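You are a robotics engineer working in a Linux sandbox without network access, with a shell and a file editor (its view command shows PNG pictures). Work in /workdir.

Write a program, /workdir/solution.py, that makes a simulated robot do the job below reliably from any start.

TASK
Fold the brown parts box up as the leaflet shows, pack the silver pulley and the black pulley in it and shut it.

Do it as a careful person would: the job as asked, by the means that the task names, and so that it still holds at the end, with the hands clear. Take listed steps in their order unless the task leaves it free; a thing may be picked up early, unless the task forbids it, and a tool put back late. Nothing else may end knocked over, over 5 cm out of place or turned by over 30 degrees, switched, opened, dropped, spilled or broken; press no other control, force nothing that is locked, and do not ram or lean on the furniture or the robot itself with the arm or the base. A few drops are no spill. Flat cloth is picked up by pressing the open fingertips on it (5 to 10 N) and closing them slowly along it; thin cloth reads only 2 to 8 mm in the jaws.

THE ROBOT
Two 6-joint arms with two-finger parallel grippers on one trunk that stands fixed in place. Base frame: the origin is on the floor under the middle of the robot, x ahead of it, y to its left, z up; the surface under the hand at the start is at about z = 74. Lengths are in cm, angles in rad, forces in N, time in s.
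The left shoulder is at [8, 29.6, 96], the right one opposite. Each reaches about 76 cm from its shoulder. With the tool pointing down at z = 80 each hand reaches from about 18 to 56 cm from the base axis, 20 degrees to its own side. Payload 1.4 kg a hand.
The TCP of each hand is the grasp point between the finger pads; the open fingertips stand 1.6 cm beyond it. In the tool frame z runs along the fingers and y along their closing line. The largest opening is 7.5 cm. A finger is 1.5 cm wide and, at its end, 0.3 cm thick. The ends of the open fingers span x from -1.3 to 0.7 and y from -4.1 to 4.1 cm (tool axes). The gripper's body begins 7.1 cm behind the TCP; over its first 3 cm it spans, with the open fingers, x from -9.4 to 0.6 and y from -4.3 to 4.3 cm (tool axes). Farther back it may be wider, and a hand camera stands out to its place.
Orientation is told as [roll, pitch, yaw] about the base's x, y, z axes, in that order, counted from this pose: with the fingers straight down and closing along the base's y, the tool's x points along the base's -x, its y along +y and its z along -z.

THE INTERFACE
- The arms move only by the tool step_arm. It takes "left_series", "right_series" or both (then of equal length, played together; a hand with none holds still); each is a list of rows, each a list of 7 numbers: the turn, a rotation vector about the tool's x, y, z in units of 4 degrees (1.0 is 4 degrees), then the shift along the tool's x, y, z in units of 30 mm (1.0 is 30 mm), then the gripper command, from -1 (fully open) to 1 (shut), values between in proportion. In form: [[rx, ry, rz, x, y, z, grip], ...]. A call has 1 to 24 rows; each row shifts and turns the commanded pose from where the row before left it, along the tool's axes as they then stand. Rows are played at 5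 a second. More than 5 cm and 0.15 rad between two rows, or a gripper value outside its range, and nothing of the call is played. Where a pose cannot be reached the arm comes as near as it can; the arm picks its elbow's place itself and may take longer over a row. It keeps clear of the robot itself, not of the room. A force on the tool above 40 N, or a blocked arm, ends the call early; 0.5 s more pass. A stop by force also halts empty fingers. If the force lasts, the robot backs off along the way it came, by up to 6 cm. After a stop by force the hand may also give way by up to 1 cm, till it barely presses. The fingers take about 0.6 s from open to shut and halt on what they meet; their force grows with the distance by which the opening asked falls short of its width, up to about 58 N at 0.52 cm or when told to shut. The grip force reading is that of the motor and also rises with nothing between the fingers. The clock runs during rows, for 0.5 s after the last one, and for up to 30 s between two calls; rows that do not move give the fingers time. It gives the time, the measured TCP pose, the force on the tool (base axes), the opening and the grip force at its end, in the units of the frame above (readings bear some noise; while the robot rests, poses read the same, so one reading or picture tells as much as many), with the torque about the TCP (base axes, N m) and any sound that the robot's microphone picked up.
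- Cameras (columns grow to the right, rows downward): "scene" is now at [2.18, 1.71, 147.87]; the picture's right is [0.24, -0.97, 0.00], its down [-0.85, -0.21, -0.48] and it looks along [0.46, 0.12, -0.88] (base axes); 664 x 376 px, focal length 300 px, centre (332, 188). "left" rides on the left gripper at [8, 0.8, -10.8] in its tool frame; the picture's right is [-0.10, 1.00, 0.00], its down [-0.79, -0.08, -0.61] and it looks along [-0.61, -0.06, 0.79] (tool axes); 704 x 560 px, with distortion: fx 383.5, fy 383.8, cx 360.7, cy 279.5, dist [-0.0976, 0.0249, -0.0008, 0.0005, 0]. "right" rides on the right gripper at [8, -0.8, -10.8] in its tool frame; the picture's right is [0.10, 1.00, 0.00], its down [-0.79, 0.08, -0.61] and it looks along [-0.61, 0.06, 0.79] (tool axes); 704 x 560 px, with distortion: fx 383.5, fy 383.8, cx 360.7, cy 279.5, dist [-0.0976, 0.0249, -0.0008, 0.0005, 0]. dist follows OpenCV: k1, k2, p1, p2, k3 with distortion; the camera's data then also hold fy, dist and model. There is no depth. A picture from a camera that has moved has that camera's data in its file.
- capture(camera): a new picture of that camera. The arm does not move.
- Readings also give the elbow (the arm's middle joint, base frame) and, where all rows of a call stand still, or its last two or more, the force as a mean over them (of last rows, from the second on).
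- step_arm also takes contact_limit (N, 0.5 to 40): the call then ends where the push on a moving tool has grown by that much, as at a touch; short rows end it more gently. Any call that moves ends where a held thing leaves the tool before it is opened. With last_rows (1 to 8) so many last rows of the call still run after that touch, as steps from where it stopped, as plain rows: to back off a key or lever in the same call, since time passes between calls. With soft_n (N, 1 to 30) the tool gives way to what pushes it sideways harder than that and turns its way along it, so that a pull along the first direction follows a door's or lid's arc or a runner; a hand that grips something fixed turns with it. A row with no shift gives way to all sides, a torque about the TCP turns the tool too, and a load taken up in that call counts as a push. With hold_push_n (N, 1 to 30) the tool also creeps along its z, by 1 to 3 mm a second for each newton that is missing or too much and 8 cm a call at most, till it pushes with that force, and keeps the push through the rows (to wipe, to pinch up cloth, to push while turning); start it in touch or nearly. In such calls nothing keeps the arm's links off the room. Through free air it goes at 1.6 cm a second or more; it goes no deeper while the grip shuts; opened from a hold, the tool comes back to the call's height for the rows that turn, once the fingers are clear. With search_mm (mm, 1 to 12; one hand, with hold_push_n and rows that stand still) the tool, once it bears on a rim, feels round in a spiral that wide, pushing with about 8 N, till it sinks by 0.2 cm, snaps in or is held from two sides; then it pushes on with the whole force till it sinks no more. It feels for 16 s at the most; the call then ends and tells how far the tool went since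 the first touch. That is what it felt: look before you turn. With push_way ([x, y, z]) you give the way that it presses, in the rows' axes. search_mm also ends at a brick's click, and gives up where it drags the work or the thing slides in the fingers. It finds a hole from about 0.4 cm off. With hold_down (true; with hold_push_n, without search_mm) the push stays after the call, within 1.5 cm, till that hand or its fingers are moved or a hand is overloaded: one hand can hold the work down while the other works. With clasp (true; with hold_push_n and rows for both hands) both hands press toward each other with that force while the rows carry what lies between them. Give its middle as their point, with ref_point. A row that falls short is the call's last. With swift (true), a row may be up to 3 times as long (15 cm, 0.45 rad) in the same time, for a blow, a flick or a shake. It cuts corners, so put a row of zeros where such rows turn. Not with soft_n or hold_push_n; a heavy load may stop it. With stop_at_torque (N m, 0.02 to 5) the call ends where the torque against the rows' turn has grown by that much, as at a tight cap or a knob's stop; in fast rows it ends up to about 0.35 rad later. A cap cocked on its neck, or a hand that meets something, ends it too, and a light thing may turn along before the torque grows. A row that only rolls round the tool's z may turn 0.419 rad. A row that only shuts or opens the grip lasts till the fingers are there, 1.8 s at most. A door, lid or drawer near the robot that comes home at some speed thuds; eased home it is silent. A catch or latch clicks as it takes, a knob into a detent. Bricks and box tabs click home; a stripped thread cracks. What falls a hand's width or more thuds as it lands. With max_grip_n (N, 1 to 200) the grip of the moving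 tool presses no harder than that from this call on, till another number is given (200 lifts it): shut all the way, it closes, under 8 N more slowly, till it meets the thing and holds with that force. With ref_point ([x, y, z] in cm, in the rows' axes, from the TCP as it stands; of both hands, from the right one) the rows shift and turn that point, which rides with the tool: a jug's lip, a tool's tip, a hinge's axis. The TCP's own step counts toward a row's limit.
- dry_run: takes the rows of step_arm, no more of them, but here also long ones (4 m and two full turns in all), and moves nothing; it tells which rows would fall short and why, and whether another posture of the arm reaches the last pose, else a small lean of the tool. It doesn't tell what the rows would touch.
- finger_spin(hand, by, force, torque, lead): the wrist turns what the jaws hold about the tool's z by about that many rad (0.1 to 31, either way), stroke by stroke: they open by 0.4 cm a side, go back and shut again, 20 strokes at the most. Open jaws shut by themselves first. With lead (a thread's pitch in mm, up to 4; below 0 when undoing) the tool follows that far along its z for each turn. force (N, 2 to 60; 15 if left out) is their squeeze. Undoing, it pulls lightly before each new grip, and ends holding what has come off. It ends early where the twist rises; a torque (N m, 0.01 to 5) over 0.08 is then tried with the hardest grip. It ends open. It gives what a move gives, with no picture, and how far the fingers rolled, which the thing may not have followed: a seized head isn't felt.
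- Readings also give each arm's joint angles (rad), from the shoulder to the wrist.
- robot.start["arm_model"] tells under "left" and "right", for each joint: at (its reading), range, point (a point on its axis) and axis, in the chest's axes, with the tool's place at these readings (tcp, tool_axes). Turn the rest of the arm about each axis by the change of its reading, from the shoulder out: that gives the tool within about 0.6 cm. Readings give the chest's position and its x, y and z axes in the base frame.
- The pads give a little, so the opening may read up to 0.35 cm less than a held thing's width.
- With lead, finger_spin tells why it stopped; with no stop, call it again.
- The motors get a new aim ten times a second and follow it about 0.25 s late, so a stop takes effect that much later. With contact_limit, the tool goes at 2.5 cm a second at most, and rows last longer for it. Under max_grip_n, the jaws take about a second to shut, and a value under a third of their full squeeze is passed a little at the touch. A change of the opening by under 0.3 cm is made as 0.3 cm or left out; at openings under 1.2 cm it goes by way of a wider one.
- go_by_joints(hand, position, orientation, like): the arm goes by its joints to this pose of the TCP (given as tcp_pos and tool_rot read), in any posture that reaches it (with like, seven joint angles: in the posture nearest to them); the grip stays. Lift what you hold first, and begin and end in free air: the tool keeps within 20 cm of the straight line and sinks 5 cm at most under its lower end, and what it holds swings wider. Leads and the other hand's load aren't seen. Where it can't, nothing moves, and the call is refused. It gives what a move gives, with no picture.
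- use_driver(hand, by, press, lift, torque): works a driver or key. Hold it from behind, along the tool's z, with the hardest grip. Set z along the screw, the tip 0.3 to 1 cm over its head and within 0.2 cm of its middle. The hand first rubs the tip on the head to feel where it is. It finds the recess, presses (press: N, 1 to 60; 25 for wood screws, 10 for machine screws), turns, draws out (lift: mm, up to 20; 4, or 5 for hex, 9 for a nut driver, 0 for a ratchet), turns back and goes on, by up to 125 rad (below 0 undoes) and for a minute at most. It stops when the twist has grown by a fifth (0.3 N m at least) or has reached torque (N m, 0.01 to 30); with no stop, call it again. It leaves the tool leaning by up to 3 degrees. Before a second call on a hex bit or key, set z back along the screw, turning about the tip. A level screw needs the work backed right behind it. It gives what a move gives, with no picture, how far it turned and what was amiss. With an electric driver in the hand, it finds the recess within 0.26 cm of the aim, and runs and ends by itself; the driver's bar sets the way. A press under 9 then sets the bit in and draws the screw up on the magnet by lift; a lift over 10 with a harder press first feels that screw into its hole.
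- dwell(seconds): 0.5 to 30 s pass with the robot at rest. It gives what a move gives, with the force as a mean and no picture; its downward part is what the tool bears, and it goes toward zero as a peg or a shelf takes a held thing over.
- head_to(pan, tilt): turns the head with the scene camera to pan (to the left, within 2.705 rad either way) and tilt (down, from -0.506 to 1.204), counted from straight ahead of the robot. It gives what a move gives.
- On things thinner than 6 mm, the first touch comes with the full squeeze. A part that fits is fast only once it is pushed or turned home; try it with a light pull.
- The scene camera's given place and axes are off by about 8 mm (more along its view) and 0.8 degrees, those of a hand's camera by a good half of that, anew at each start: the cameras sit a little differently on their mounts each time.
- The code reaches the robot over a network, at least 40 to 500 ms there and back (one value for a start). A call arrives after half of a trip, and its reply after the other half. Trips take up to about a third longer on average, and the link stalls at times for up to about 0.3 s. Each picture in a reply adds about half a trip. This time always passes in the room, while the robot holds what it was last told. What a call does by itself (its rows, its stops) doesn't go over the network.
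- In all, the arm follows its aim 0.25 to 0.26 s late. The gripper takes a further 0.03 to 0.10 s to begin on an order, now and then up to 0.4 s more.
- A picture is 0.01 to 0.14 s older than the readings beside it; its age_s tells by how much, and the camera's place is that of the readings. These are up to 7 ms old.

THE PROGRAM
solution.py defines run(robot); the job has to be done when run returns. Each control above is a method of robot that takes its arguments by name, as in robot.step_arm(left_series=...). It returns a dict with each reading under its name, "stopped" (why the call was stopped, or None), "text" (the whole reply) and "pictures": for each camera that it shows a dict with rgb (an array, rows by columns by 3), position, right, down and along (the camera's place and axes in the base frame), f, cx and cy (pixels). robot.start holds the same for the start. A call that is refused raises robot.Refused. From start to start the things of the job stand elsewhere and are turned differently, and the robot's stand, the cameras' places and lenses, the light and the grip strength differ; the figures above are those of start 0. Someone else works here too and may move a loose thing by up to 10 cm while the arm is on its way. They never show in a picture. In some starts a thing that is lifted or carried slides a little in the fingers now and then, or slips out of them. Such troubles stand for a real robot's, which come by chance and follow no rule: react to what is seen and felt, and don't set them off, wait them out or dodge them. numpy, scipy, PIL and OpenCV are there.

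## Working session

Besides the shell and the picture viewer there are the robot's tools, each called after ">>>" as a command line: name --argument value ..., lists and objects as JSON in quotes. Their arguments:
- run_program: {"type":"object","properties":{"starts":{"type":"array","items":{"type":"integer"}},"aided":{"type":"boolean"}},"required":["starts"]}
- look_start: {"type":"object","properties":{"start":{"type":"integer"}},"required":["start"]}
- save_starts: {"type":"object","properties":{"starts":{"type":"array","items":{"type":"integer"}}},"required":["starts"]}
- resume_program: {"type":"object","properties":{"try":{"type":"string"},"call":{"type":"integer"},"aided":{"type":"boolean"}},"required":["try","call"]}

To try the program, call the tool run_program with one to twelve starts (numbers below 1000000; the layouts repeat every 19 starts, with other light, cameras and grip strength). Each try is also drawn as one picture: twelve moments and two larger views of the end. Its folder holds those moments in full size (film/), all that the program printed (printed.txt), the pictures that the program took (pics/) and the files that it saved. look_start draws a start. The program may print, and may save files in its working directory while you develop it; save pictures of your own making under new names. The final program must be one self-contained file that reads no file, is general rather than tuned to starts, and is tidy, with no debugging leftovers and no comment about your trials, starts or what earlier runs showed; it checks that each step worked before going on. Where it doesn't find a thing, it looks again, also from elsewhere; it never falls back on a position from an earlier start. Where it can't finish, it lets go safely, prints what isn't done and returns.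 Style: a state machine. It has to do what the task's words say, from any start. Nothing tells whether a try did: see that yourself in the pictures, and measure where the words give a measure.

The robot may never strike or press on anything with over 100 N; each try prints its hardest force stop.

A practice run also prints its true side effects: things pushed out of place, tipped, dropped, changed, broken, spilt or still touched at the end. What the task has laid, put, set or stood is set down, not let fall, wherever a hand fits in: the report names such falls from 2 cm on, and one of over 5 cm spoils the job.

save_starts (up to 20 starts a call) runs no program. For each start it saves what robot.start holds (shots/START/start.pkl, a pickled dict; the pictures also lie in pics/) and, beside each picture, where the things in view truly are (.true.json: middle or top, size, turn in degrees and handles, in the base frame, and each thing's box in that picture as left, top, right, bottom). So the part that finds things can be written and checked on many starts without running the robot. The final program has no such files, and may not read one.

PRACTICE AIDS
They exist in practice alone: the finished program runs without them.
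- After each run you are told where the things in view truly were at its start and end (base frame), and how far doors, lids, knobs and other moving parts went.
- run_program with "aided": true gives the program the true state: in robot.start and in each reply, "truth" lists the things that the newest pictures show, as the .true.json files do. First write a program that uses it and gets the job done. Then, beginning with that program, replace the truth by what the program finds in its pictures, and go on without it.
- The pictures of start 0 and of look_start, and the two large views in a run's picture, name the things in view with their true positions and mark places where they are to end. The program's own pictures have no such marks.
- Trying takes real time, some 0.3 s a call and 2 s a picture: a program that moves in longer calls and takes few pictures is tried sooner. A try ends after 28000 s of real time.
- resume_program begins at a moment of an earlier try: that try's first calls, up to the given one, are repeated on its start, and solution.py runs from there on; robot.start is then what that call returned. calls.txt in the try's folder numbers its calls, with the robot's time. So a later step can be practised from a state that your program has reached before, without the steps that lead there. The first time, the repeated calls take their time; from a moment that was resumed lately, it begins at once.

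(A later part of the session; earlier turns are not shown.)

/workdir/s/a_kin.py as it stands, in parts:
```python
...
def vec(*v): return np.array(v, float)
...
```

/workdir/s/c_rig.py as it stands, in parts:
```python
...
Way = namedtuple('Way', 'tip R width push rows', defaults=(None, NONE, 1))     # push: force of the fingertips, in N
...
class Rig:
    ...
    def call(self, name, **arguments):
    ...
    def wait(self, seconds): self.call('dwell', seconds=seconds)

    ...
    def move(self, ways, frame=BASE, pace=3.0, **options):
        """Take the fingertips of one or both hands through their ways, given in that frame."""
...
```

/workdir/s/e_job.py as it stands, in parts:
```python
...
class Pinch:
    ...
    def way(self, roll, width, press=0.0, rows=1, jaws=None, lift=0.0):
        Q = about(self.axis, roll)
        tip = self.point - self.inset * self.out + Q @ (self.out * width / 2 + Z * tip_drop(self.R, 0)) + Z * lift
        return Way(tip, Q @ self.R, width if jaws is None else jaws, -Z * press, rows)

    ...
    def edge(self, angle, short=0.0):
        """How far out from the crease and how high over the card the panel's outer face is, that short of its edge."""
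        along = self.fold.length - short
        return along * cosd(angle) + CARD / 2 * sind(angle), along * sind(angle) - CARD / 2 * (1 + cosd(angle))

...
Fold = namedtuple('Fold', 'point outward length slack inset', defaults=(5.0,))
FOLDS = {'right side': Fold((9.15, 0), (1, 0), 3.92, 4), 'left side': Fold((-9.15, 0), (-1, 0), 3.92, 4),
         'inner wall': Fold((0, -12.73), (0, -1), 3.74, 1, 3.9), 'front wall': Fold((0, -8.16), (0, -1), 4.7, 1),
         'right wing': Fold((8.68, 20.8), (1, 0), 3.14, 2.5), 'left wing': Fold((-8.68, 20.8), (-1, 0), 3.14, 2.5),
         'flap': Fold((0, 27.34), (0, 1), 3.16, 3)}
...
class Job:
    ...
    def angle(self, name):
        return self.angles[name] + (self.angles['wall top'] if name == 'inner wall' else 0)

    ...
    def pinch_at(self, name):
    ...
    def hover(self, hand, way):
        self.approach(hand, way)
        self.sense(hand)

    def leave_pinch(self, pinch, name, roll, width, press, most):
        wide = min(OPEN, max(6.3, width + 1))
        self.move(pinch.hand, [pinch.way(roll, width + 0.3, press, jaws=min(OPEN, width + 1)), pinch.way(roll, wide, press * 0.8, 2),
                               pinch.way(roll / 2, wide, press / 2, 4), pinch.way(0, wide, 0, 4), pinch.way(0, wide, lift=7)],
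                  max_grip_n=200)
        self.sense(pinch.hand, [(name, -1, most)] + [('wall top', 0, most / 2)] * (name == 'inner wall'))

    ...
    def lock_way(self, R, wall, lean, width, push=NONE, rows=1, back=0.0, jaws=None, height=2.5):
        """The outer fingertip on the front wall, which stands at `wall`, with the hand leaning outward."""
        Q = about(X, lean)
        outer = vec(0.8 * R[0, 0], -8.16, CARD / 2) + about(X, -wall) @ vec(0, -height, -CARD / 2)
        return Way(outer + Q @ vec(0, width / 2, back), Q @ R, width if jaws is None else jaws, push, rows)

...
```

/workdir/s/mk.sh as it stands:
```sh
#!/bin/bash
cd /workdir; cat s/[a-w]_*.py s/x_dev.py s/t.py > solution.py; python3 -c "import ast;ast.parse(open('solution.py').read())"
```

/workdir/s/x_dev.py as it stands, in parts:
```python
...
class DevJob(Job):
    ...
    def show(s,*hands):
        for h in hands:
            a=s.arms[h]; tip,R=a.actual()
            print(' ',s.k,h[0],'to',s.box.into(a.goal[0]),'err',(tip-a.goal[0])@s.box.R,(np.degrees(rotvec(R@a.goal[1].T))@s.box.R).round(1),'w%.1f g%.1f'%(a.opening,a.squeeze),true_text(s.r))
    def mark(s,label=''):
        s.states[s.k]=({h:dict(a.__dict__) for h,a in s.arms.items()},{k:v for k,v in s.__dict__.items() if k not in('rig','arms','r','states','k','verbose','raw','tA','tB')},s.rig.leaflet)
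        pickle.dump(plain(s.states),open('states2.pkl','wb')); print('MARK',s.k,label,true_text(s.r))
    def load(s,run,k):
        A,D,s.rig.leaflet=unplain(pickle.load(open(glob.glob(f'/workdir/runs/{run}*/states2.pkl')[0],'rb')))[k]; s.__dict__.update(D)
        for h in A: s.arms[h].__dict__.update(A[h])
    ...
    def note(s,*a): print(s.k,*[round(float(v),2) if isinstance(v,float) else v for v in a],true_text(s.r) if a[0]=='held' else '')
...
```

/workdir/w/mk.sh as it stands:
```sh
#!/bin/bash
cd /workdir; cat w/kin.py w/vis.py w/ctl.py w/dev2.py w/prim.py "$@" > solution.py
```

View /workdir/start0/pics/000_scene.png

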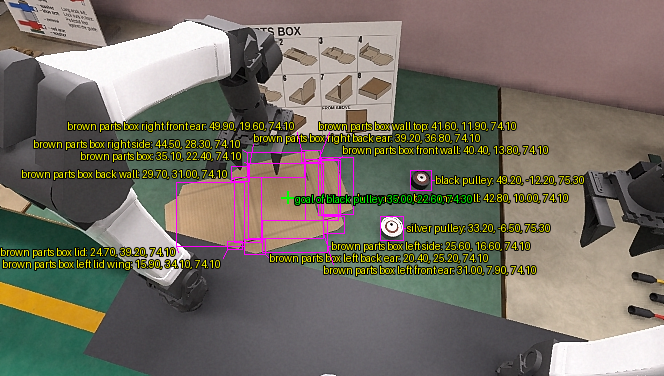

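```bash
cd /workdir; cat runs/061_start6/printed.txt | tail -30; ls runs/061_start6/pics | tail; ls runs/061_start6/film; python3 -c "
import json
d=json.load(open('shots/6/pics/000_scene.true.json'))
for t in d: print(t)
" | cut -c1-420
```

```text
Way(tip=array([-8. , -7.8,  9. ]), R=array([[-0.53, -0.74,  0.42],
       [-0.83,  0.37, -0.42],
       [ 0.15, -0.57, -0.81]]), width=0.0, push=array([0., 0., 0.]), rows=1) 2.1590545259102356
  269 l to [-8.  -7.7  5.6] err [-0.16  0.04 -0.02] [ 0.2  0.2 -0.2] w0.0 g44.0 LS=87 RS=87 LFE=90 RFE=90 LBE=80 RBE=83 FW=91 WT=59 IW=120 B(40.0,8.7,74.3,-3.0,1)
MARK 270 over LS=87 RS=87 LFE=90 LBE=80 RBE=83 FW=91 WT=59 IW=120 B(40.0,8.7,74.3,-3.0,1)
  271 l to [-8.  -7.7  4.6] err [ 0.14 -0.16  0.35] [-0.3 -0.3 -0.2] w0.0 g44.4 LS=87 RS=87 LFE=90 LBE=80 RBE=83 FW=91 WT=59 IW=120 B(40.1,8.6,74.3,-3.0,1)
  272 l to [-8.  -7.7  4.6] err [0.06 0.02 0.04] [ 0.2 -0.1 -0. ] w0.0 g44.9 LS=87 RS=87 LFE=90 LBE=80 RBE=83 FW=91 WT=59 IW=120 B(40.1,8.6,74.3,-3.0,1)
  273 l to [-8.  -7.7  4.6] err [-0.09  0.21 -0.2 ] [0.6 0.3 0.3] w0.0 g44.6 LS=87 RS=87 LFE=90 LBE=80 RBE=83 FW=91 WT=59 IW=120 B(40.1,8.6,74.3,-3.0,1)
  274 l to [-8.  -7.7  4.6] err [-0.09  0.21 -0.2 ] [0.6 0.3 0.3] w0.0 g44.4 LS=87 RS=87 LFE=90 LBE=80 RBE=83 FW=91 WT=60 IW=120 B(40.1,8.6,74.3,-3.0,1)
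  275 l to [-8.  -7.7  4.6] err [-0.09  0.21 -0.2 ] [0.6 0.3 0.3] w0.0 g44.6 LS=87 RS=87 LFE=90 LBE=80 RBE=83 FW=91 WT=60 IW=120 B(40.1,8.6,74.3,-3.0,1)
  276 l to [-8.  -7.7  4.6] err [-0.09  0.21 -0.2 ] [0.6 0.3 0.3] w0.0 g44.0 LS=87 RS=87 LFE=90 LBE=80 RBE=83 FW=91 WT=60 IW=120 B(40.1,8.6,74.3,-3.0,1)
MARK 276 pressed LS=87 RS=87 LFE=90 LBE=80 RBE=83 FW=91 WT=60 IW=120 B(40.1,8.6,74.3,-3.0,1)
327_scene.json
327_scene.png
332_left.json
332_left.png
339_left.json
339_left.png
00_715s.png
01_715s.png
02_715s.png
03_731s.png
04_731s.png
05_731s.png
06_731s.png
07_731s.png
08_731s.png
09_755s.png
10_755s.png
11_755s.png
time_s
things
```

View /workdir/runs/061_start6/film.png

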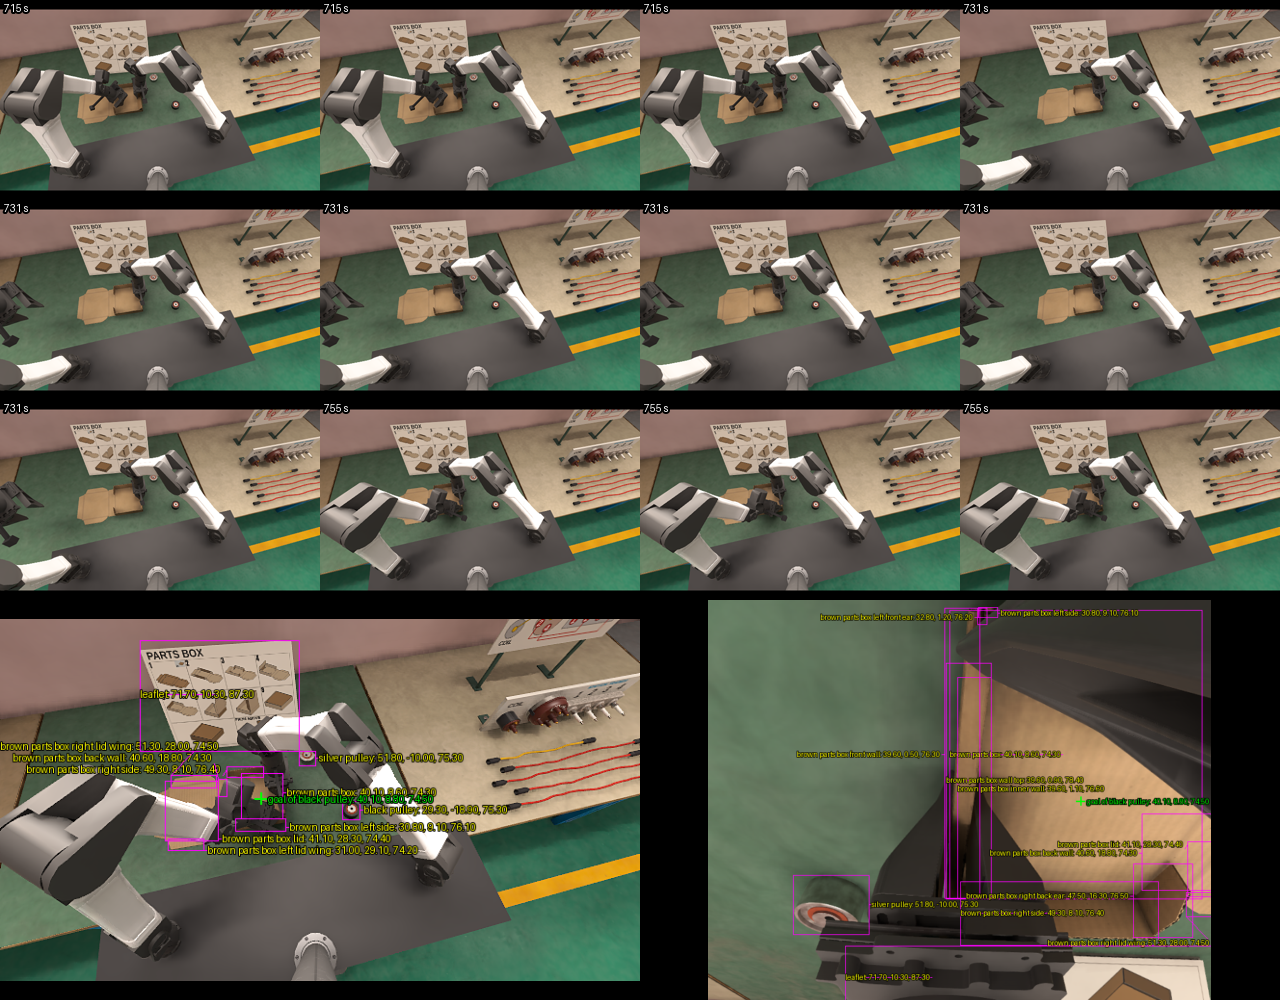

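```bash
cd /workdir; ls shots/6 shots/6/pics; python3 -c "
import json,glob
for f in glob.glob('shots/6/**/*scene*.true.json',recursive=True):
  d=json.load(open(f))
  for t in (d if isinstance(d,list) else d.get('things',[d])): print(t)
" | cut -c1-520; cat runs/061_start6/film/things | head -40 | cut -c1-400
```

```text
shots/6:
pics
start.pkl

shots/6/pics:
000_left.json
000_left.png
000_left.true.json
000_right.json
000_right.png
000_right.true.json
000_scene.json
000_scene.png
000_scene.true.json
{'name': 'brown parts box', 'centre': [34.8, 3.3, 74.1], 'size': [18.3, 16.3, 0.3], 'yaw': -19.0, 'tilt': 0, 'foot_top_z': [74.0, 74.3], 'box': [253, 170, 318, 232]}
{'name': 'silver pulley', 'centre': [51.8, -10.0, 75.3], 'size': [5.4, 5.4, 2.6], 'yaw': 134.0, 'tilt': 0, 'foot_top_z': [74.0, 76.6], 'box': [310, 134, 327, 152]}
{'name': 'brown parts box inside', 'top': [34.9, 3.5, 74.3], 'size': [15.6, 12.6], 'yaw': -19.0}
{'name': 'black pulley', 'centre': [29.3, -18.9, 75.3], 'size': [5.0, 5.0, 2.6], 'yaw': 109.0, 'tilt': 0, 'foot_top_z': [74.0, 76.6], 'box': [355, 189, 373, 208]}
{'name': 'brown parts box left back ear', 'centre': [27.6, 16.4, 74.1], 'handles': [[28.9, 17.7, 74.1]], 'moves': 'turns', 'axis': [0.95, -0.32, 0.0], 'pivot': [26.8, 14.3, 74.1], 'now': 0.0, 'shut_open': [90.0, 0.0], 'box': [236, 226, 254, 239]}
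{'name': 'brown parts box back wall', 'centre': [38.1, 12.9, 74.1], 'moves': 'turns', 'axis': [0.95, -0.32, 0.0], 'pivot': [37.5, 11.1, 74.1], 'now': -0.0, 'shut_open': [90.0, 0.0], 'box': [239, 169, 266, 226]}
{'name': 'brown parts box left side', 'centre': [24.3, 6.9, 74.1], 'moves': 'turns', 'axis': [0.32, 0.95, 0.0], 'pivot': [26.2, 6.3, 74.1], 'now': 0.0, 'shut_open': [90.0, 0.0], 'box': [251, 226, 309, 245]}
{'name': 'brown parts box left lid wing', 'centre': [31.7, 25.5, 74.1], 'handles': [[31.1, 26.6, 74.1]], 'moves': 'turns', 'axis': [0.32, 0.95, 0.0], 'pivot': [33.0, 24.8, 74.1], 'now': 0.0, 'shut_open': [90.0, 0.0], 'box': [190, 219, 238, 233]}
{'name': 'brown parts box lid', 'centre': [41.2, 22.0, 74.1], 'moves': 'turns', 'axis': [0.95, -0.32, 0.0], 'pivot': [38.7, 14.7, 74.1], 'now': 0.0, 'shut_open': [90.0, 0.0], 'box': [188, 169, 249, 224]}
{'name': 'brown parts box inner wall', 'centre': [30.1, -10.5, 74.1], 'handles': [[29.7, -11.6, 74.1]], 'moves': 'turns', 'axis': [-0.95, 0.32, 0.0], 'pivot': [30.7, -8.7, 74.1], 'now': 0.0, 'shut_open': [90.0, 0.0], 'box': [327, 177, 345, 233]}
{'name': 'brown parts box right back ear', 'centre': [48.6, 9.3, 74.1], 'handles': [[48.7, 10.9, 74.1]], 'moves': 'turns', 'axis': [0.95, -0.32, 0.0], 'pivot': [47.9, 7.1, 74.1], 'now': 0.0, 'shut_open': [90.0, 0.0], 'box': [254, 159, 269, 169]}
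{'name': 'brown parts box left front ear', 'centre': [21.0, -2.8, 74.1], 'handles': [[21.2, -4.8, 74.1]], 'moves': 'turns', 'axis': [-0.95, 0.32, 0.0], 'pivot': [21.7, -0.5, 74.1], 'now': 0.0, 'shut_open': [90.0, 0.0], 'box': [308, 233, 327, 246]}
{'name': 'brown parts box wall top', 'centre': [30.8, -8.4, 74.1], 'moves': 'turns', 'axis': [-0.95, 0.32, 0.0], 'pivot': [30.9, -8.1, 74.1], 'now': 0.0, 'shut_open': [90.0, 0.0], 'box': [324, 176, 332, 232]}
{'name': 'brown parts box front wall', 'centre': [31.6, -6.3, 74.1], 'moves': 'turns', 'axis': [-0.95, 0.32, 0.0], 'pivot': [32.2, -4.4, 74.1], 'now': -0.0, 'shut_open': [90.0, 0.0], 'box': [310, 174, 331, 233]}
{'name': 'brown parts box right side', 'centre': [45.3, -0.3, 74.1], 'moves': 'turns', 'axis': [-0.32, -0.95, 0.0], 'pivot': [43.5, 0.4, 74.1], 'now': 0.0, 'shut_open': [90.0, 0.0], 'box': [267, 159, 318, 174]}
{'name': 'brown parts box right lid wing', 'centre': [50.9, 19.0, 74.1], 'handles': [[52.0, 19.5, 74.1]], 'moves': 'turns', 'axis': [-0.32, -0.95, 0.0], 'pivot': [49.4, 19.2, 74.1], 'now': 0.0, 'shut_open': [90.0, 0.0], 'box': [239, 160, 244, 169]}cat: runs/061_start6/film/things: No such file or directory
```

```bash
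cd /workdir; grep -v "^ *$" runs/059_start6/printed.txt | cut -c1-190 | tail -32; cat > s/t.py <<'EOF'
def run(robot):
    global MOST_GIVE
    j=DevJob(robot,'061',270)
    hand,R,holder=j.lock_state; arm=j.arms[hand]
    L=lambda *a,**k: j.lock_way(R,*a,**k)
    j.verbose=True
    Rp=j.box.R.T@j.arms[holder].goal[1]; top=vec(-7.5,-7.7,4.6)
    j.move(holder,[Way(top,Rp,push=-Z*18,rows=4),Way(top,Rp,push=-Z*18,rows=3)])
    for w in (1.2,1.5):
        j.move(hand,[L(90,0,1.0,-Z*3,3,jaws=w,height=1.0),L(90,0,1.0,-Z*3,4,jaws=w,height=1.0)],max_grip_n=200)
        j.rig.wait(3); j.show(holder)
    MOST_GIVE=0.23
    for f in (24,30,36):
        j.move(holder,[Way(top,Rp,push=-Z*f,rows=4),Way(top,Rp,push=-Z*f,rows=3)])
    j.rig.wait(10); j.show(holder)
    j.mark('pressed');j.rig.call('capture',camera=holder)
EOF
sh s/mk.sh
```

```text
  248 r to [-0.8  -5.66  6.1 ] err [-0.   -0.28 -0.17] [-0.6 -0.3 -0.4] w7.5 g0.0 LS=75 RS=72 LFE=87 RFE=86 LBE=80 RBE=83 FW=81 IW=81 B(40.1,8.6,74.1,-4.0,0)
  249 r to [-0.8  -7.07  4.69] err [-0.04 -0.45 -0.14] [-1.4  0.5 -0.6] w3.5 g0.7 LS=75 RS=72 LFE=86 RFE=86 LBE=80 RBE=83 FW=79 IW=82 B(40.1,8.6,74.1,-4.0,0)
MARK 249 upright LS=75 RS=72 LFE=86 RFE=86 LBE=80 RBE=83 FW=79 IW=82 B(40.1,8.6,74.1,-4.0,0)
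  250 r to [-0.8  -6.74  3.63] err [ 0.01 -0.07 -0.04] [ 0.1 -0.3  0.2] w3.6 g2.8 LS=75 RS=74 LFE=91 RFE=103 LBE=80 RBE=83 FW=91 WT=2 IW=90 B(40.1,8.6,74.1,-4.0,0)
hem 97 [-0.8  -5.21  4.36]
  251 r to [-0.8  -6.78  3.39] err [-0.1   0.05 -0.12] [0.5 0.3 0.1] w3.5 g11.3 LS=75 RS=76 LFE=103 RFE=107 LBE=80 RBE=83 FW=93 IW=92 B(40.1,8.6,74.1,-4.0,0)
hem 105 [-0.9  -5.13  3.93]
  252 r to [-0.8  -6.84  3.15] err [-0.07  0.14  0.12] [1.2 0.5 0.1] w3.4 g11.7 LS=76 RS=77 LFE=103 RFE=107 LBE=80 RBE=83 FW=93 WT=2 IW=94 B(40.1,8.6,74.1,-4.0,0)
hem 107 [-0.87 -5.12  3.83]
  253 r to [-0.8  -6.86  3.1 ] err [-0.05  0.1   0.14] [ 0.9  0.3 -0. ] w3.2 g12.6 LS=77 RS=78 LFE=102 RFE=106 LBE=80 RBE=83 FW=93 IW=98 B(40.1,8.6,74.1,-4.0,0)
hem 109 [-0.85 -5.21  3.74]
  254 r to [-0.8  -6.88  3.04] err [-0.03  0.08  0.12] [ 0.7  0.2 -0.1] w3.2 g9.4 LS=78 RS=79 LFE=101 RFE=105 LBE=80 RBE=83 FW=92 WT=2 IW=99 B(40.1,8.6,74.1,-4.0,0)
hem 112 [-0.82 -5.28  3.62]
  255 r to [-0.8  -6.91  2.96] err [-0.02  0.05  0.11] [ 1. -0. -0.] w3.1 g11.3 LS=79 RS=80 LFE=99 RFE=104 LBE=80 RBE=83 FW=92 IW=104 B(40.1,8.6,74.1,-4.0,0)
hem 115 [-0.81 -5.38  3.5 ]
  256 r to [-0.8  -6.95  2.88] err [0.   0.03 0.07] [ 0.8 -0.1 -0.1] w3.0 g7.9 LS=80 RS=82 LFE=98 RFE=102 LBE=80 RBE=83 FW=92 WT=2 IW=106 B(40.1,8.6,74.1,-4.0,0)
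hem 118 [-0.79 -5.45  3.32]
   NOTE 257 stopped in row 5 (right hand): the held thing left the tool; the commanded pose is now the measured one
  257 r to [-0.8  -7.    2.77] err [-0.07  0.08 -0.51] [ 0.6  0.4 -0.4] w2.8 g4.3 LS=83 RS=83 LFE=90 RFE=90 LBE=80 RBE=83 FW=90 WT=12 IW=122 B(40.1,8.7,74.1,-4.0,0)
   NOTE 258 stopped in row 1 (right hand): the held thing left the tool; the commanded pose is now the measured one
  258 r to [-0.8  -7.    2.77] err [-0.01 -0.02 -0.56] [-0.  -0.1 -0.4] w2.6 g6.4 LS=83 RS=83 LFE=90 RFE=90 LBE=80 RBE=83 FW=90 WT=14 IW=123 B(40.1,8.7,74.2,-4.0,0)
  259 r to [-0.8  -7.    2.77] err [-0.15 -0.2  -1.38] [-1.2 -0.5  0.1] w2.6 g4.9 LS=84 RS=84 LFE=90 RFE=90 LBE=80 RBE=83 FW=90 WT=19 IW=125 B(40.1,8.7,74.1,-4.0,0)
hem 146 [-0.95 -5.95  1.63]
  260 r to [-0.8  -7.52  2.14] err [-0.1  -0.1  -1.79] [-0.6 -0.2 -0.1] w1.7 g7.7 LS=86 RS=86 LFE=90 RFE=90 LBE=80 RBE=83 FW=90 WT=42 IW=124 B(40.1,8.6,74.2,-4.0,0)
hem 164 [-0.9  -6.78  0.35]
MARK 260 rolled LS=86 RS=86 LFE=90 RFE=90 LBE=80 RBE=83 FW=90 WT=42 IW=124 B(40.1,8.6,74.2,-4.0,0)
  261 r to [-0.8  -7.66  1.75] err [-0.05  0.59 -1.57] [ 0.8 -0.4 -0.1] w1.5 g13.7 LS=86 RS=86 LFE=90 RFE=90 LBE=80 RBE=83 FW=91 WT=44 IW=123 B(40.1,9.0,74.2,-3.0,0)
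  262 r to [-0.8  -7.81  1.62] err [ 0.16  1.9  -1.34] [ 4.4 -0.9  0.3] w1.2 g21.2 LS=86 RS=86 LFE=90 RFE=90 LBE=80 RBE=83 FW=91 WT=50 IW=123 B(40.3,10.3,74.1,-3.0,0)
  263 r to [-0.8  -7.81  1.62] err [ 0.2   2.15 -1.36] [ 4.4 -0.9  0.4] w0.9 g20.7 LS=87 RS=87 LFE=90 RFE=90 LBE=80 RBE=83 FW=91 WT=57 IW=122 B(40.3,10.7,74.1,-3.0,0)
  264 r to [-0.8  -7.81  1.62] err [ 0.19  2.26 -1.34] [ 4.4 -0.7  0.5] w0.9 g21.4 LS=87 RS=87 LFE=90 RFE=90 LBE=80 RBE=83 FW=91 WT=58 IW=121 B(40.3,10.8,74.2,-3.0,0)
MARK 264 squeezed LS=87 RS=87 LFE=90 RFE=90 LBE=80 RBE=83 FW=91 WT=58 IW=121 B(40.3,10.8,74.2,-3.0,0)
```

>>> resume_program --try "061_start6" --call 270 --aided true

```text
start 6: the program crashed; ended at 758 s after 6 calls; force stops 0; side effects: pk box front is still touched; pk box roll is still touched; pk box inner is still touched; picture: runs/062_start6/film.png
truly, at the start (base frame, cm): brown parts box middle [34.8, 3.3, 74.1], turned -19.0 degrees; silver pulley middle [51.8, -10.0, 75.3], turned 134.0 degrees; brown parts box inside top [34.9, 3.5, 74.3], turned -19.0 degrees; black pulley middle [29.3, -18.9, 75.3], turned 109.0 degrees; brown parts box left back ear middle [27.6, 16.4, 74.1], turned to 0.0 degrees (shut 90.0, open 0.0); brown parts box back wall middle [38.1, 12.9, 74.1], turned to -0.0 degrees (shut 90.0, open 0.0); brown parts box left side middle [24.3, 6.9, 74.1], turned to 0.0 degrees (shut 90.0, open 0.0); brown parts box left lid wing middle [31.7, 25.5, 74.1], turned to 0.0 degrees (shut 90.0, open 0.0); brown parts box lid middle [41.2, 22.0, 74.1], turned to 0.0 degrees (shut 90.0, open 0.0); brown parts box inner wall middle [30.1, -10.5, 74.1], turned to 0.0 degrees (shut 90.0, open 0.0); brown parts box right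 back ear middle [48.6, 9.3, 74.1], turned to 0.0 degrees (shut 90.0, open 0.0); brown parts box left front ear middle [21.0, -2.8, 74.1], turned to 0.0 degrees (shut 90.0, open 0.0); brown parts box wall top middle [30.8, -8.4, 74.1], turned to 0.0 degrees (shut 90.0, open 0.0); brown parts box front wall middle [31.6, -6.3, 74.1], turned to -0.0 degrees (shut 90.0, open 0.0); brown parts box right side middle [45.3, -0.3, 74.1], turned to 0.0 degrees (shut 90.0, open 0.0); brown parts box right lid wing middle [50.9, 19.0, 74.1], turned to 0.0 degrees (shut 90.0, open 0.0)
truly, at the end (base frame, cm): brown parts box middle [40.1, 8.5, 74.3], turned -3.0 degrees; silver pulley middle [51.8, -10.0, 75.3], turned 134.0 degrees; brown parts box inside top [40.1, 8.7, 74.4], turned -3.0 degrees; black pulley middle [29.3, -18.9, 75.3], turned 109.0 degrees; brown parts box front wall middle [39.7, 0.4, 76.1], turned to 89.5 degrees (shut 90.0, open 0.0); brown parts box inner wall middle [39.7, 1.2, 76.5], turned to 111.2 degrees (shut 90.0, open 0.0); brown parts box wall top middle [39.7, 0.6, 78.2], turned to 60.2 degrees (shut 90.0, open 0.0); brown parts box left front ear middle [32.9, 1.1, 76.2], turned to 89.5 degrees (shut 90.0, open 0.0); brown parts box left side middle [30.9, 9.0, 76.2], turned to 87.2 degrees (shut 90.0, open 0.0); brown parts box right side middle [49.4, 8.0, 76.2], turned to 87.1 degrees (shut 90.0, open 0.0); brown parts box right back ear middle [47.6, 16.2, 76.4], turned to 83.2 degrees (shut 90.0, open 0.0); brown parts box back wall middle [40.7, 18.7, 74.4], turned to -0.9 degrees (shut 90.0, open 0.0); brown parts box lid middle [41.2, 28.2, 74.3], turned to -0.6 degrees (shut 90.0, open 0.0); brown parts box left lid wing middle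 [31.1, 29.0, 74.3], turned to 0.0 degrees (shut 90.0, open 0.0); brown parts box right lid wing middle [51.4, 27.9, 74.3], turned to 0.0 degrees (shut 90.0, open 0.0); leaflet middle [71.7, 10.3, 87.3], turned -97.0 degrees
truly, parts that move: brown parts box left back ear turns from 90 (shut) to 0 (open) degrees: 0 at the start, 0 to 80.3 on the way, 80.3 at the end; brown parts box back wall turns from 90 (shut) to 0 (open) degrees: -0 at the start, -1.2 to 0.6 on the way, -0.9 at the end; brown parts box left side turns from 90 (shut) to 0 (open) degrees: 0 at the start, 0 to 87.3 on the way, 87.2 at the end; brown parts box left lid wing turns from 90 (shut) to 0 (open) degrees: 0 at the start, 0 to 0 on the way, 0 at the end; brown parts box lid turns from 90 (shut) to 0 (open) degrees: 0 at the start, -0.7 to 0.3 on the way, -0.6 at the end; brown parts box inner wall turns from 90 (shut) to 0 (open) degrees: 0 at the start, 0 to 125.3 on the way, 111.2 at the end; brown parts box right back ear turns from 90 (shut) to 0 (open) degrees: 0 at the start, 0 to 83.3 on the way, 83.2 at the end; brown parts box left front ear turns from 90 (shut) to 0 (open) degrees: 0 at the start, 0 to 90 on the way, 89.5 at the end
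  271 l to [-7.5 -7.7  4.6] err [-1.16  0.66 -0.31] [ 1.4  2.2 -0.3] w0.0 g44.6 LS=87 RS=87 LFE=90 LBE=80 RBE=83 FW=91 WT=60 IW=119 B(40.0,8.7,74.4,-3.0,1)
  272 r to [-0.8  -7.81  1.15] err [-0.01 -0.28 -0.86] [-0.9 -0.4 -0.1] w1.3 g2.5 LS=87 RS=87 LFE=90 LBE=80 RBE=83 FW=90 WT=60 IW=115 B(40.2,8.5,74.3,-4.0,1)
  273 l to [-7.5 -7.7  4.6] err [-1.04  0.46 -0.32] [ 1.   1.9 -0.4] w0.0 g45.0 LS=87 RS=87 LFE=90 LBE=80 RBE=83 FW=90 WT=60 IW=115 B(40.2,8.5,74.3,-4.0,1)
  274 r to [-0.8  -7.81  1.15] err [-0.01 -0.19 -0.85] [-0.6 -0.2 -0.1] w1.5 g0.9 LS=87 RS=87 LFE=90 LBE=80 RBE=83 FW=89 WT=60 IW=111 B(40.1,8.5,74.3,-3.0,1)
  275 l to [-7.5 -7.7  4.6] err [-0.98  0.36 -0.31] [ 0.6  2.  -0.5] w0.0 g44.9 LS=87 RS=87 LFE=90 LBE=80 RBE=83 FW=90 WT=60 IW=112 B(40.1,8.5,74.3,-3.0,1)
   NOTE 276 left hand out of reach, approached as far as the arm can: row 1 (row 1: the arm would meet the robot's body; short by 0.5 cm and 0.017 rad)
  276 l to [-7.5 -7.7  4.6] err [-0.96  0.52 -0.39] [ 0.6  1.8 -0.4] w0.0 g44.5 LS=87 RS=87 LFE=90 LBE=80 RBE=83 FW=90 WT=60 IW=111 B(40.1,8.5,74.3,-3.0,1)
Traceback (most recent call last):
  File "solution.py", line 1001, in run
    j.move(holder,[Way(top,Rp,push=-Z*f,rows=4),Way(top,Rp,push=-Z*f,rows=3)])
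    ~~~~~~^^^^^^^^^^^^^^^^^^^^^^^^^^^^^^^^^^^^^^^^^^^^^^^^^^^^^^^^^^^^^^^^^^^^
  File "solution.py", line 709, in move
    def move(self, hand, ways, **options): self.rig.move({hand: ways}, self.box, **options)
                                           ~~~~~~~~~~~~~^^^^^^^^^^^^^^^^^^^^^^^^^^^^^^^^^^^
  File "solution.py", line 310, in move
    self.play(tracks, **options)
    ~~~~~~~~~^^^^^^^^^^^^^^^^^^^
  File "solution.py", line 334, in play
    raise Setback(f'the move was cut short ({reply["stopped"] or "out of reach"})')
<run_path>.Setback: the move was cut short (out of reach)
```

```bash
cd /workdir; cut -c1-170 runs/051_start6/printed.txt | sed -n '/MARK 157/,$p'; cut -c1-170 runs/052_start6/printed.txt;  cut -c1-170 runs/053_start6/printed.txt
```

```text
MARK 157 left back ear LS=75 RS=71 LFE=78 RFE=76 LBE=81 RBE=84 B(40.0,11.1,74.2,-3.0,0)
157 pinch inner wall left [  0.   -12.73   0.3 ] 0.0 
  see 161 left [0.3  0.1  0.01] 218/0.43 297/0.69 BAD LFE 73 true 78
165 held inner wall 3.04 LS=75 RS=72 LFE=78 RFE=76 LBE=81 RBE=84 WT=7 IW=28 B(40.2,11.1,74.2,-3.0,0)
  see 168 left [ 0.32  0.06 -0.04] 186/0.49 296/0.73 IW=-2 WT=8 BAD LFE 72 true 78
MARK 168 inner wall LS=75 RS=76 LFE=78 RFE=76 LBE=81 RBE=84 IW=9 B(40.7,11.6,74.2,-4.0,0)
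168 pinch inner wall left [  0.   -12.73   0.3 ] 0.0 
  see 171 left [ 0.33  0.11 -0.01] 215/0.47 293/0.71 BAD LFE 72 true 78
175 held inner wall 3.0 LS=75 RS=76 LFE=78 RFE=76 LBE=81 RBE=84 WT=4 IW=43 B(40.8,11.5,74.1,-4.0,0)
  see 178 left [0.32 0.04 0.  ] 192/0.51 285/0.77 IW=19 WT=1 BAD LFE 71 true 77
MARK 178 inner wall LS=75 RS=76 LFE=77 RFE=76 LBE=81 RBE=84 IW=21 B(41.2,11.9,74.2,-4.0,0)
178 pinch inner wall left [ -1.   -12.73   0.3 ] 0.0 
  see 181 left [ 0.31  0.12 -0.04] 256/0.40 260/0.70 BAD LFE 70 true 77
184 held inner wall LS=75 RS=76 LFE=77 RFE=76 LBE=80 RBE=84 WT=12 IW=56 B(41.3,12.7,74.2,-4.0,0)
  see 187 left [ 0.29  0.05 -0.04] 207/0.47 271/0.71 IW=17 WT=11 BAD LFE 70 true 77
MARK 187 inner wall LS=75 RS=76 LFE=77 RFE=76 LBE=80 RBE=84 IW=30 B(41.3,12.7,74.2,-4.0,0)
187 pinch inner wall left [  0.   -12.73   0.3 ] 0.0 
193 held inner wall LS=75 RS=76 LFE=77 RFE=76 LBE=80 RBE=84 WT=10 IW=90 B(41.3,12.7,74.2,-4.0,0)
  see 196 left [0.24 0.05 0.04] 316/0.26 385/0.48 IW=51 WT=0
MARK 196 inner wall LS=75 RS=76 LFE=77 RFE=76 LBE=80 RBE=84 IW=52 B(41.3,12.7,74.2,-4.0,0)
196 pinch inner wall left [  0.   -12.73   0.3 ] 0.0 
201 held inset 3.72 3.72 0.1 LS=75 RS=76 LFE=77 RFE=76 LBE=80 RBE=84 WT=10 IW=105 B(41.3,12.7,74.2,-4.0,0)
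202 held inset 3.42 2.44 0.0 LS=75 RS=76 LFE=77 RFE=76 LBE=80 RBE=84 WT=10 IW=125 B(41.3,12.7,74.2,-4.0,0)
204 held inner wall 1.89 0.0 LS=75 RS=76 LFE=77 RFE=76 LBE=80 RBE=84 WT=5 IW=138 B(41.3,12.7,74.2,-4.0,0)
  see 207 left [0.16 0.11 0.05] 338/0.23 347/0.51 IW=80 WT=0
MARK 207 inner wall LS=75 RS=76 LFE=77 RFE=76 LBE=80 RBE=84 IW=80 B(41.3,12.7,74.2,-4.0,0)
207 pinch front wall left [ 1.   -8.16  0.3 ] 0.0 
  see 210 left [0.27 0.27 0.01] 363/0.26 364/0.50
213 held front wall 3.65 LS=75 RS=76 LFE=77 RFE=76 LBE=80 RBE=83 FW=34 WT=9 IW=101 B(41.4,12.7,74.1,-4.0,0)
  see 216 left [ 0.22  0.1  -0.03] 347/0.23 322/0.43 FW=11 BAD WT 0 true 1 BAD IW 77 true 80
MARK 216 front wall LS=75 RS=76 LFE=77 RFE=76 LBE=80 RBE=83 FW=11 IW=80 B(41.4,13.2,74.2,-4.0,0)
216 pinch front wall left [ 1.   -8.16  0.3 ] 0.0 
  see 219 left [ 0.33  0.24 -0.29] 344/0.29 340/0.41 BAD WT 0 true 1 BAD IW 78 true 80
222 held front wall LS=75 RS=74 LFE=80 RFE=79 LBE=80 RBE=83 FW=61 WT=3 IW=85 B(41.4,13.0,74.1,-4.0,0)
  see 225 left [ 0.27  0.15 -0.1 ] 361/0.26 326/0.46 FW=23 BAD FW 23 true 34
MARK 225 front wall LS=75 RS=74 LFE=78 RFE=76 LBE=80 RBE=83 FW=34 IW=81 B(41.4,13.1,74.2,-4.0,0)
225 pinch front wall left [ 1.   -8.16  0.3 ] 0.0 
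  see 228 left [ 0.2   0.13 -0.05] 428/0.28 411/0.32
231 held front wall 4.58 0.7 LS=75 RS=72 LFE=85 RFE=84 LBE=80 RBE=83 FW=76 IW=81 B(41.4,13.4,74.1,-4.0,0)
  see 234 left [ 0.19  0.13 -0.01] 446/0.30 420/0.41 FW=44
MARK 234 front wall LS=75 RS=72 LFE=78 RFE=76 LBE=80 RBE=83 FW=43 IW=81 B(41.5,13.4,74.2,-4.0,0)
Traceback (most recent call last):
  File "solution.py", line 991, in run
    j.lock()
    ~~~~~~^^
  File "solution.py", line 893, in lock
    i, (holder, tip, Rh) = self.pick_with_holder(options, ((0, 4), (0, 6), (0, 10)), 'the front wall')
                           ~~~~~~~~~~~~~~~~~~~~~^^^^^^^^^^^^^^^^^^^^^^^^^^^^^^^^^^^^^^^^^^^^^^^^^^^^^^
  File "solution.py", line 699, in pick_with_holder
    raise Setback(f'the hands cannot work together at {what}')
<run_path>.Setback: the hands cannot work together at the front wall
  see 241 left [ 0.83  5.14 -0.72] 499/-0.17 430/0.15
MARK 241 drag LS=75 RS=72 LFE=78 RFE=76 LBE=80 RBE=83 FW=42 IW=81 B(40.1,8.6,74.2,-4.0,0)
Traceback (most recent call last):
  File "solution.py", line 988, in run
    j.lock()
    ~~~~~~^^
  File "solution.py", line 893, in lock
    i, (holder, tip, Rh) = self.pick_with_holder(options, ((0, 4), (0, 6), (0, 10)), 'the front wall')
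                           ~~~~~~~~~~~~~~~~~~~~~^^^^^^^^^^^^^^^^^^^^^^^^^^^^^^^^^^^^^^^^^^^^^^^^^^^^^^
  File "solution.py", line 699, in pick_with_holder
    raise Setback(f'the hands cannot work together at {what}')
<run_path>.Setback: the hands cannot work together at the front wall
242 pair the front wall 0.14 
242 lock right left [0.   5.5  0.63] [-1.  0.  0.] [-0.44  0.76 -0.47] [ 0.23 -0.41 -0.88] 
MARK 247 lock hover LS=75 RS=72 LFE=78 RFE=76 LBE=80 RBE=83 FW=42 IW=81 B(40.1,8.6,74.1,-4.0,0)
  248 r to [-0.8  -7.48  3.51] err [-0.14 -0.25  0.13] [-0.2  0.1 -0.1] w7.5 g0.1 LS=75 RS=72 LFE=78 RFE=76 LBE=80 RBE=83 FW=42 IW=81 B(40.1,8.6,74.1,-4.0,0)
  249 r to [-0.8  -6.79  4.4 ] err [-0.04 -0.02 -0.02] [ 0.2  0.3 -0. ] w7.5 g0.0 LS=75 RS=72 LFE=78 RFE=76 LBE=80 RBE=83 FW=52 IW=81 B(40.1,8.6,74.1,-4.0,0)
  250 r to [-0.8  -6.11  4.79] err [-0.04 -0.1  -0.1 ] [-0.1 -0.   0.1] w7.5 g0.0 LS=75 RS=72 LFE=81 RFE=80 LBE=80 RBE=83 FW=64 IW=81 B(40.1,8.6,74.1,-4.0,0)
  251 r to [-0.8  -5.35  4.96] err [-0.07 -0.13 -0.03] [-0.3 -0.2 -0.2] w7.5 g0.2 LS=75 RS=72 LFE=87 RFE=86 LBE=80 RBE=83 FW=81 IW=81 B(40.1,8.6,74.1,-4.0,0)
  252 r to [-0.8  -5.35  4.96] err [-0.08  0.29  0.07] [ 0.1 -0.5  0.2] w7.5 g0.0 LS=75 RS=72 LFE=91 RFE=91 LBE=80 RBE=83 FW=91 IW=81 B(40.1,8.6,74.1,-4.0,0)
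MARK 252 upright LS=75 RS=72 LFE=91 RFE=91 LBE=80 RBE=83 FW=91 IW=81 B(40.1,8.6,74.1,-4.0,0)
  254 r to [-0.8  -6.5   4.07] err [-0.01  0.51  0.09] [-0.1 -0.7  0.2] w4.9 g2.2 LS=75 RS=72 LFE=92 RFE=91 LBE=80 RBE=83 FW=91 IW=80 B(40.1,8.8,74.1,-4.0,0)
  255 r to [-0.8  -6.66  3.68] err [-0.05  0.39  0.07] [ 0.9 -0.1  0.2] w4.0 g4.1 LS=75 RS=73 LFE=92 RFE=91 LBE=80 RBE=83 FW=91 IW=89 B(40.1,8.8,74.1,-4.0,0)
  256 r to [-0.8  -6.78  3.27] err [-0.05  0.48  0.45] [ 1.8 -0.1  0.3] w3.4 g5.6 LS=75 RS=74 LFE=91 RFE=91 LBE=80 RBE=83 FW=91 WT=2 IW=94 B(40.1,8.8,74.1,-4.0,0)
  257 r to [-0.8  -6.94  2.94] err [0.05 0.59 0.79] [2.1 0.  0.3] w3.0 g14.0 LS=76 RS=76 LFE=90 RFE=90 LBE=80 RBE=83 FW=91 WT=2 IW=101 B(40.1,8.8,74.1,-4.0,0)
  258 r to [-0.8  -7.16  2.73] err [0.09 0.75 0.96] [2.8 0.1 0.1] w2.7 g19.7 LS=77 RS=77 LFE=90 RFE=90 LBE=80 RBE=83 FW=91 WT=3 IW=106 B(40.1,8.9,74.1,-4.0,0)
  259 r to [-0.8  -7.41  2.62] err [0.14 0.96 1.05] [3.1 0.4 0.1] w2.6 g20.8 LS=78 RS=78 LFE=91 RFE=91 LBE=80 RBE=83 FW=91 WT=5 IW=107 B(40.1,8.9,74.1,-4.0,0)
  260 r to [-0.8  -7.62  2.56] err [0.18 1.16 1.06] [ 3.5  0.4 -0. ] w2.5 g21.9 LS=79 RS=79 LFE=91 RFE=91 LBE=80 RBE=83 FW=91 WT=7 IW=110 B(40.1,8.9,74.1,-4.0,0)
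  261 r to [-0.8  -7.72  2.53] err [0.22 1.25 1.08] [ 3.9  0.2 -0. ] w2.5 g22.9 LS=79 RS=79 LFE=91 RFE=91 LBE=80 RBE=83 FW=91 WT=9 IW=111 B(40.1,8.9,74.1,-4.0,0)
  262 r to [-0.8  -7.72  2.53] err [0.27 0.94 1.16] [ 2.8 -0.4 -0.1] w1.4 g20.4 LS=84 RS=84 LFE=90 RFE=90 LBE=80 RBE=83 FW=91 WT=10 IW=126 B(40.1,9.1,74.1,-3.0,0)
MARK 262 squeezed LS=84 RS=84 LFE=90 RFE=90 LBE=80 RBE=83 FW=91 WT=10 IW=126 B(40.1,9.1,74.1,-3.0,0)
```

```bash
cd /workdir; cat > s/t.py <<'EOF'
def bite2(self,name,light,top=38):
    pinch, now, press = self.pinch_at(name), max(self.angle(name), 0), 32
    pinch.inset = 0.9
    hand, span = pinch.hand, pinch.inset + pinch.edge(now)[0]
    wide, dip = span + 0.6, -20 / span
    self.hover(hand, pinch.way(dip, wide, lift=6))
    self.move(hand, [pinch.way(dip, wide, lift=1), pinch.way(dip, wide, 0, 3), pinch.way(dip, wide, press / 3, 2),
                     pinch.way(dip, span, press / 3, 2), pinch.way(dip, span, press, 2)], max_grip_n=200)
    self.move(hand, [pinch.way(dip, span, press, jaws=0), pinch.way(dip, span, press, 4, jaws=0)], max_grip_n=25)
    span = self.arms[hand].opening
    self.verbose=True; self.mark('gripped')
    self.move(hand, [pinch.way(roll, span, press, jaws=0) for roll in (0,4,8,8)])
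    self.move(hand, [pinch.way(8, span, press, 3, jaws=0)], max_grip_n=light)
    for roll in range(14,top+1,6):
        self.move(hand, [pinch.way(roll, span, press, 2,jaws=0)])
    self.rig.wait(5)
    self.note('held', name, self.arms[hand].opening); self.verbose=False
    self.leave_pinch(pinch, name, top, span, press, 50)
def run(robot):
    j=DevJob(robot,'051',157)
    FOLDS['inner wall']=Fold((0,-12.07),(0,-1),4.4,1,3.9)
    bite2(j,'inner wall',5); j.mark('bitten')
EOF
sh s/mk.sh
```

```text
(no output)
```

>>> resume_program --try "051_start6" --call 157 --aided true

```text
start 6: the program ran to its end; ended at 482 s after 18 calls; force stops 0; side effects: none; picture: runs/063_start6/film.png
truly, at the start (base frame, cm): brown parts box middle [34.8, 3.3, 74.1], turned -19.0 degrees; silver pulley middle [51.8, -10.0, 75.3], turned 134.0 degrees; brown parts box inside top [34.9, 3.5, 74.3], turned -19.0 degrees; black pulley middle [29.3, -18.9, 75.3], turned 109.0 degrees; brown parts box left back ear middle [27.6, 16.4, 74.1], turned to 0.0 degrees (shut 90.0, open 0.0); brown parts box back wall middle [38.1, 12.9, 74.1], turned to -0.0 degrees (shut 90.0, open 0.0); brown parts box left side middle [24.3, 6.9, 74.1], turned to 0.0 degrees (shut 90.0, open 0.0); brown parts box left lid wing middle [31.7, 25.5, 74.1], turned to 0.0 degrees (shut 90.0, open 0.0); brown parts box lid middle [41.2, 22.0, 74.1], turned to 0.0 degrees (shut 90.0, open 0.0); brown parts box inner wall middle [30.1, -10.5, 74.1], turned to 0.0 degrees (shut 90.0, open 0.0); brown parts box right back ear middle [48.6, 9.3, 74.1], turned to 0.0 degrees (shut 90.0, open 0.0); brown parts box left front ear middle [21.0, -2.8, 74.1], turned to 0.0 degrees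 (shut 90.0, open 0.0); brown parts box wall top middle [30.8, -8.4, 74.1], turned to 0.0 degrees (shut 90.0, open 0.0); brown parts box front wall middle [31.6, -6.3, 74.1], turned to -0.0 degrees (shut 90.0, open 0.0); brown parts box right side middle [45.3, -0.3, 74.1], turned to 0.0 degrees (shut 90.0, open 0.0); brown parts box right lid wing middle [50.9, 19.0, 74.1], turned to 0.0 degrees (shut 90.0, open 0.0)
truly, at the end (base frame, cm): brown parts box middle [41.1, 11.6, 74.2], turned -5.0 degrees; silver pulley middle [51.8, -10.0, 75.3], turned 134.0 degrees; brown parts box inside top [41.1, 11.8, 74.3], turned -5.0 degrees; black pulley middle [29.3, -18.9, 75.3], turned 109.0 degrees; brown parts box inner wall middle [39.8, -3.0, 74.2], turned to -1.0 degrees (shut 90.0, open 0.0); brown parts box wall top middle [40.0, -0.8, 74.2], turned to 2.9 degrees (shut 90.0, open 0.0); brown parts box front wall middle [40.2, 1.5, 74.2], turned to -0.1 degrees (shut 90.0, open 0.0); brown parts box left front ear middle [33.0, 3.9, 76.6], turned to 77.5 degrees (shut 90.0, open 0.0); brown parts box right side middle [50.7, 10.8, 76.1], turned to 76.1 degrees (shut 90.0, open 0.0); brown parts box left side middle [31.5, 12.4, 76.1], turned to 75.3 degrees (shut 90.0, open 0.0); brown parts box right back ear middle [49.2, 19.0, 76.6], turned to 83.9 degrees (shut 90.0, open 0.0); brown parts box back wall middle [41.9, 21.7, 74.1], turned to 0.0 degrees (shut 90.0, open 0.0); leaflet middle [71.7, 10.3, 87.3], turned -97.0 degrees; brown parts box lid middle [42.8, 31.3, 74.1], turned to 0.0 degrees (shut 90.0, open 0.0); brown parts box right lid wing middle [52.9, 30.6, 74.2], turned to 0.0 degrees (shut 90.0, open 0.0); brown parts box left lid wing middle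 [32.7, 32.4, 74.2], turned to 0.0 degrees (shut 90.0, open 0.0)
truly, parts that move: brown parts box left back ear turns from 90 (shut) to 0 (open) degrees: 0 at the start, -6 to 136.5 on the way, 80.9 at the end; brown parts box back wall turns from 90 (shut) to 0 (open) degrees: -0 at the start, -0.4 to 0.3 on the way, 0 at the end; brown parts box left side turns from 90 (shut) to 0 (open) degrees: 0 at the start, 0 to 137.2 on the way, 75.3 at the end; brown parts box left lid wing turns from 90 (shut) to 0 (open) degrees: 0 at the start, 0 to 0 on the way, 0 at the end; brown parts box lid turns from 90 (shut) to 0 (open) degrees: 0 at the start, -0.2 to 0.1 on the way, 0 at the end; brown parts box inner wall turns from 90 (shut) to 0 (open) degrees: 0 at the start, -1 to 13.6 on the way, -1 at the end; brown parts box right back ear turns from 90 (shut) to 0 (open) degrees: 0 at the start, 0 to 141.4 on the way, 83.9 at the end; brown parts box left front ear turns from 90 (shut) to 0 (open) degrees: 0 at the start, -6.1 to 131.3 on the way, 77.5 at the end
157 pinch inner wall left [  1.   -12.07   0.3 ] 0.0 
  see 161 left [0.28 0.07 0.01] 235/0.36 293/0.73 BAD LFE 73 true 78
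MARK 163 gripped LS=75 RS=71 LFE=78 RFE=76 LBE=81 RBE=84 B(40.0,10.9,74.2,-3.0,0)
  164 l to [  1.   -13.39   0.61] err [-0.03 -0.24 -0.98] [ 2.4 -1.4  0.2] w4.4 g21.4 LS=75 RS=71 LFE=78 RFE=76 LBE=81 RBE=84 WT=6 IW=6 B(40.0,10.9,74.2,-3.0,0)
  165 l to [  1.   -13.39   0.61] err [-0.02 -0.25 -0.94] [ 2.3 -1.5  0.3] w4.5 g5.4 LS=75 RS=71 LFE=78 RFE=76 LBE=81 RBE=84 WT=6 IW=6 B(40.0,10.9,74.2,-3.0,0)
  166 l to [  1.   -13.35   0.84] err [ 0.05 -0.29 -0.66] [ 2.  -1.2  0.4] w4.4 g4.9 LS=75 RS=71 LFE=78 RFE=76 LBE=81 RBE=84 WT=10 IW=9 B(40.0,10.9,74.2,-3.0,0)
  167 l to [  1.   -13.28   1.07] err [ 0.04 -0.34 -0.57] [ 1.7 -1.1  0.5] w4.4 g3.1 LS=75 RS=71 LFE=78 RFE=80 LBE=81 RBE=84 WT=14 IW=12 B(40.0,10.9,74.2,-3.0,0)
  168 l to [  1.   -13.19   1.28] err [ 0.2  -0.44 -0.41] [ 1.6 -1.   0.5] w4.4 g1.6 LS=75 RS=73 LFE=78 RFE=90 LBE=81 RBE=84 WT=18 IW=14 B(40.0,10.9,74.2,-3.0,0)
   NOTE 169 stopped in row 2 (left hand): the held thing left the tool; the commanded pose is now the measured one
  169 l to [  1.   -13.07   1.49] err [-0.1   0.22 -0.72] [ 2.4 -1.4 -0.5] w0.9 g0.1 LS=75 RS=78 LFE=78 RFE=82 LBE=81 RBE=84 WT=3 B(40.2,10.8,74.2,-3.0,0)
  170 l to [  1.   -13.07   1.49] err [-0.15  1.07 -1.51] [ 5.1 -1.3 -0.2] w0.0 g44.5 LS=75 RS=80 LFE=78 RFE=80 LBE=81 RBE=84 WT=3 B(40.3,11.0,74.2,-3.0,0)
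  171 l to [  1.   -12.94   1.68] err [-0.54  0.88 -1.64] [ 5.5 -0.6 -0.3] w0.0 g44.6 LS=75 RS=86 LFE=78 RFE=85 LBE=81 RBE=84 WT=3 B(40.3,11.0,74.2,-3.0,0)
172 held inner wall 0.0 LS=75 RS=86 LFE=78 RFE=85 LBE=81 RBE=84 WT=3 B(40.3,11.0,74.2,-3.0,0)
  see 175 left [0.2  0.03 0.08] 217/0.40 295/0.77 IW=-25 WT=22 BAD LFE 72 true 78 BAD WT 22 true 3 BAD IW -25 true -1
MARK 175 bitten LS=75 RS=76 LFE=78 RFE=76 LBE=81 RBE=84 WT=3 B(41.1,11.6,74.2,-5.0,0)
```

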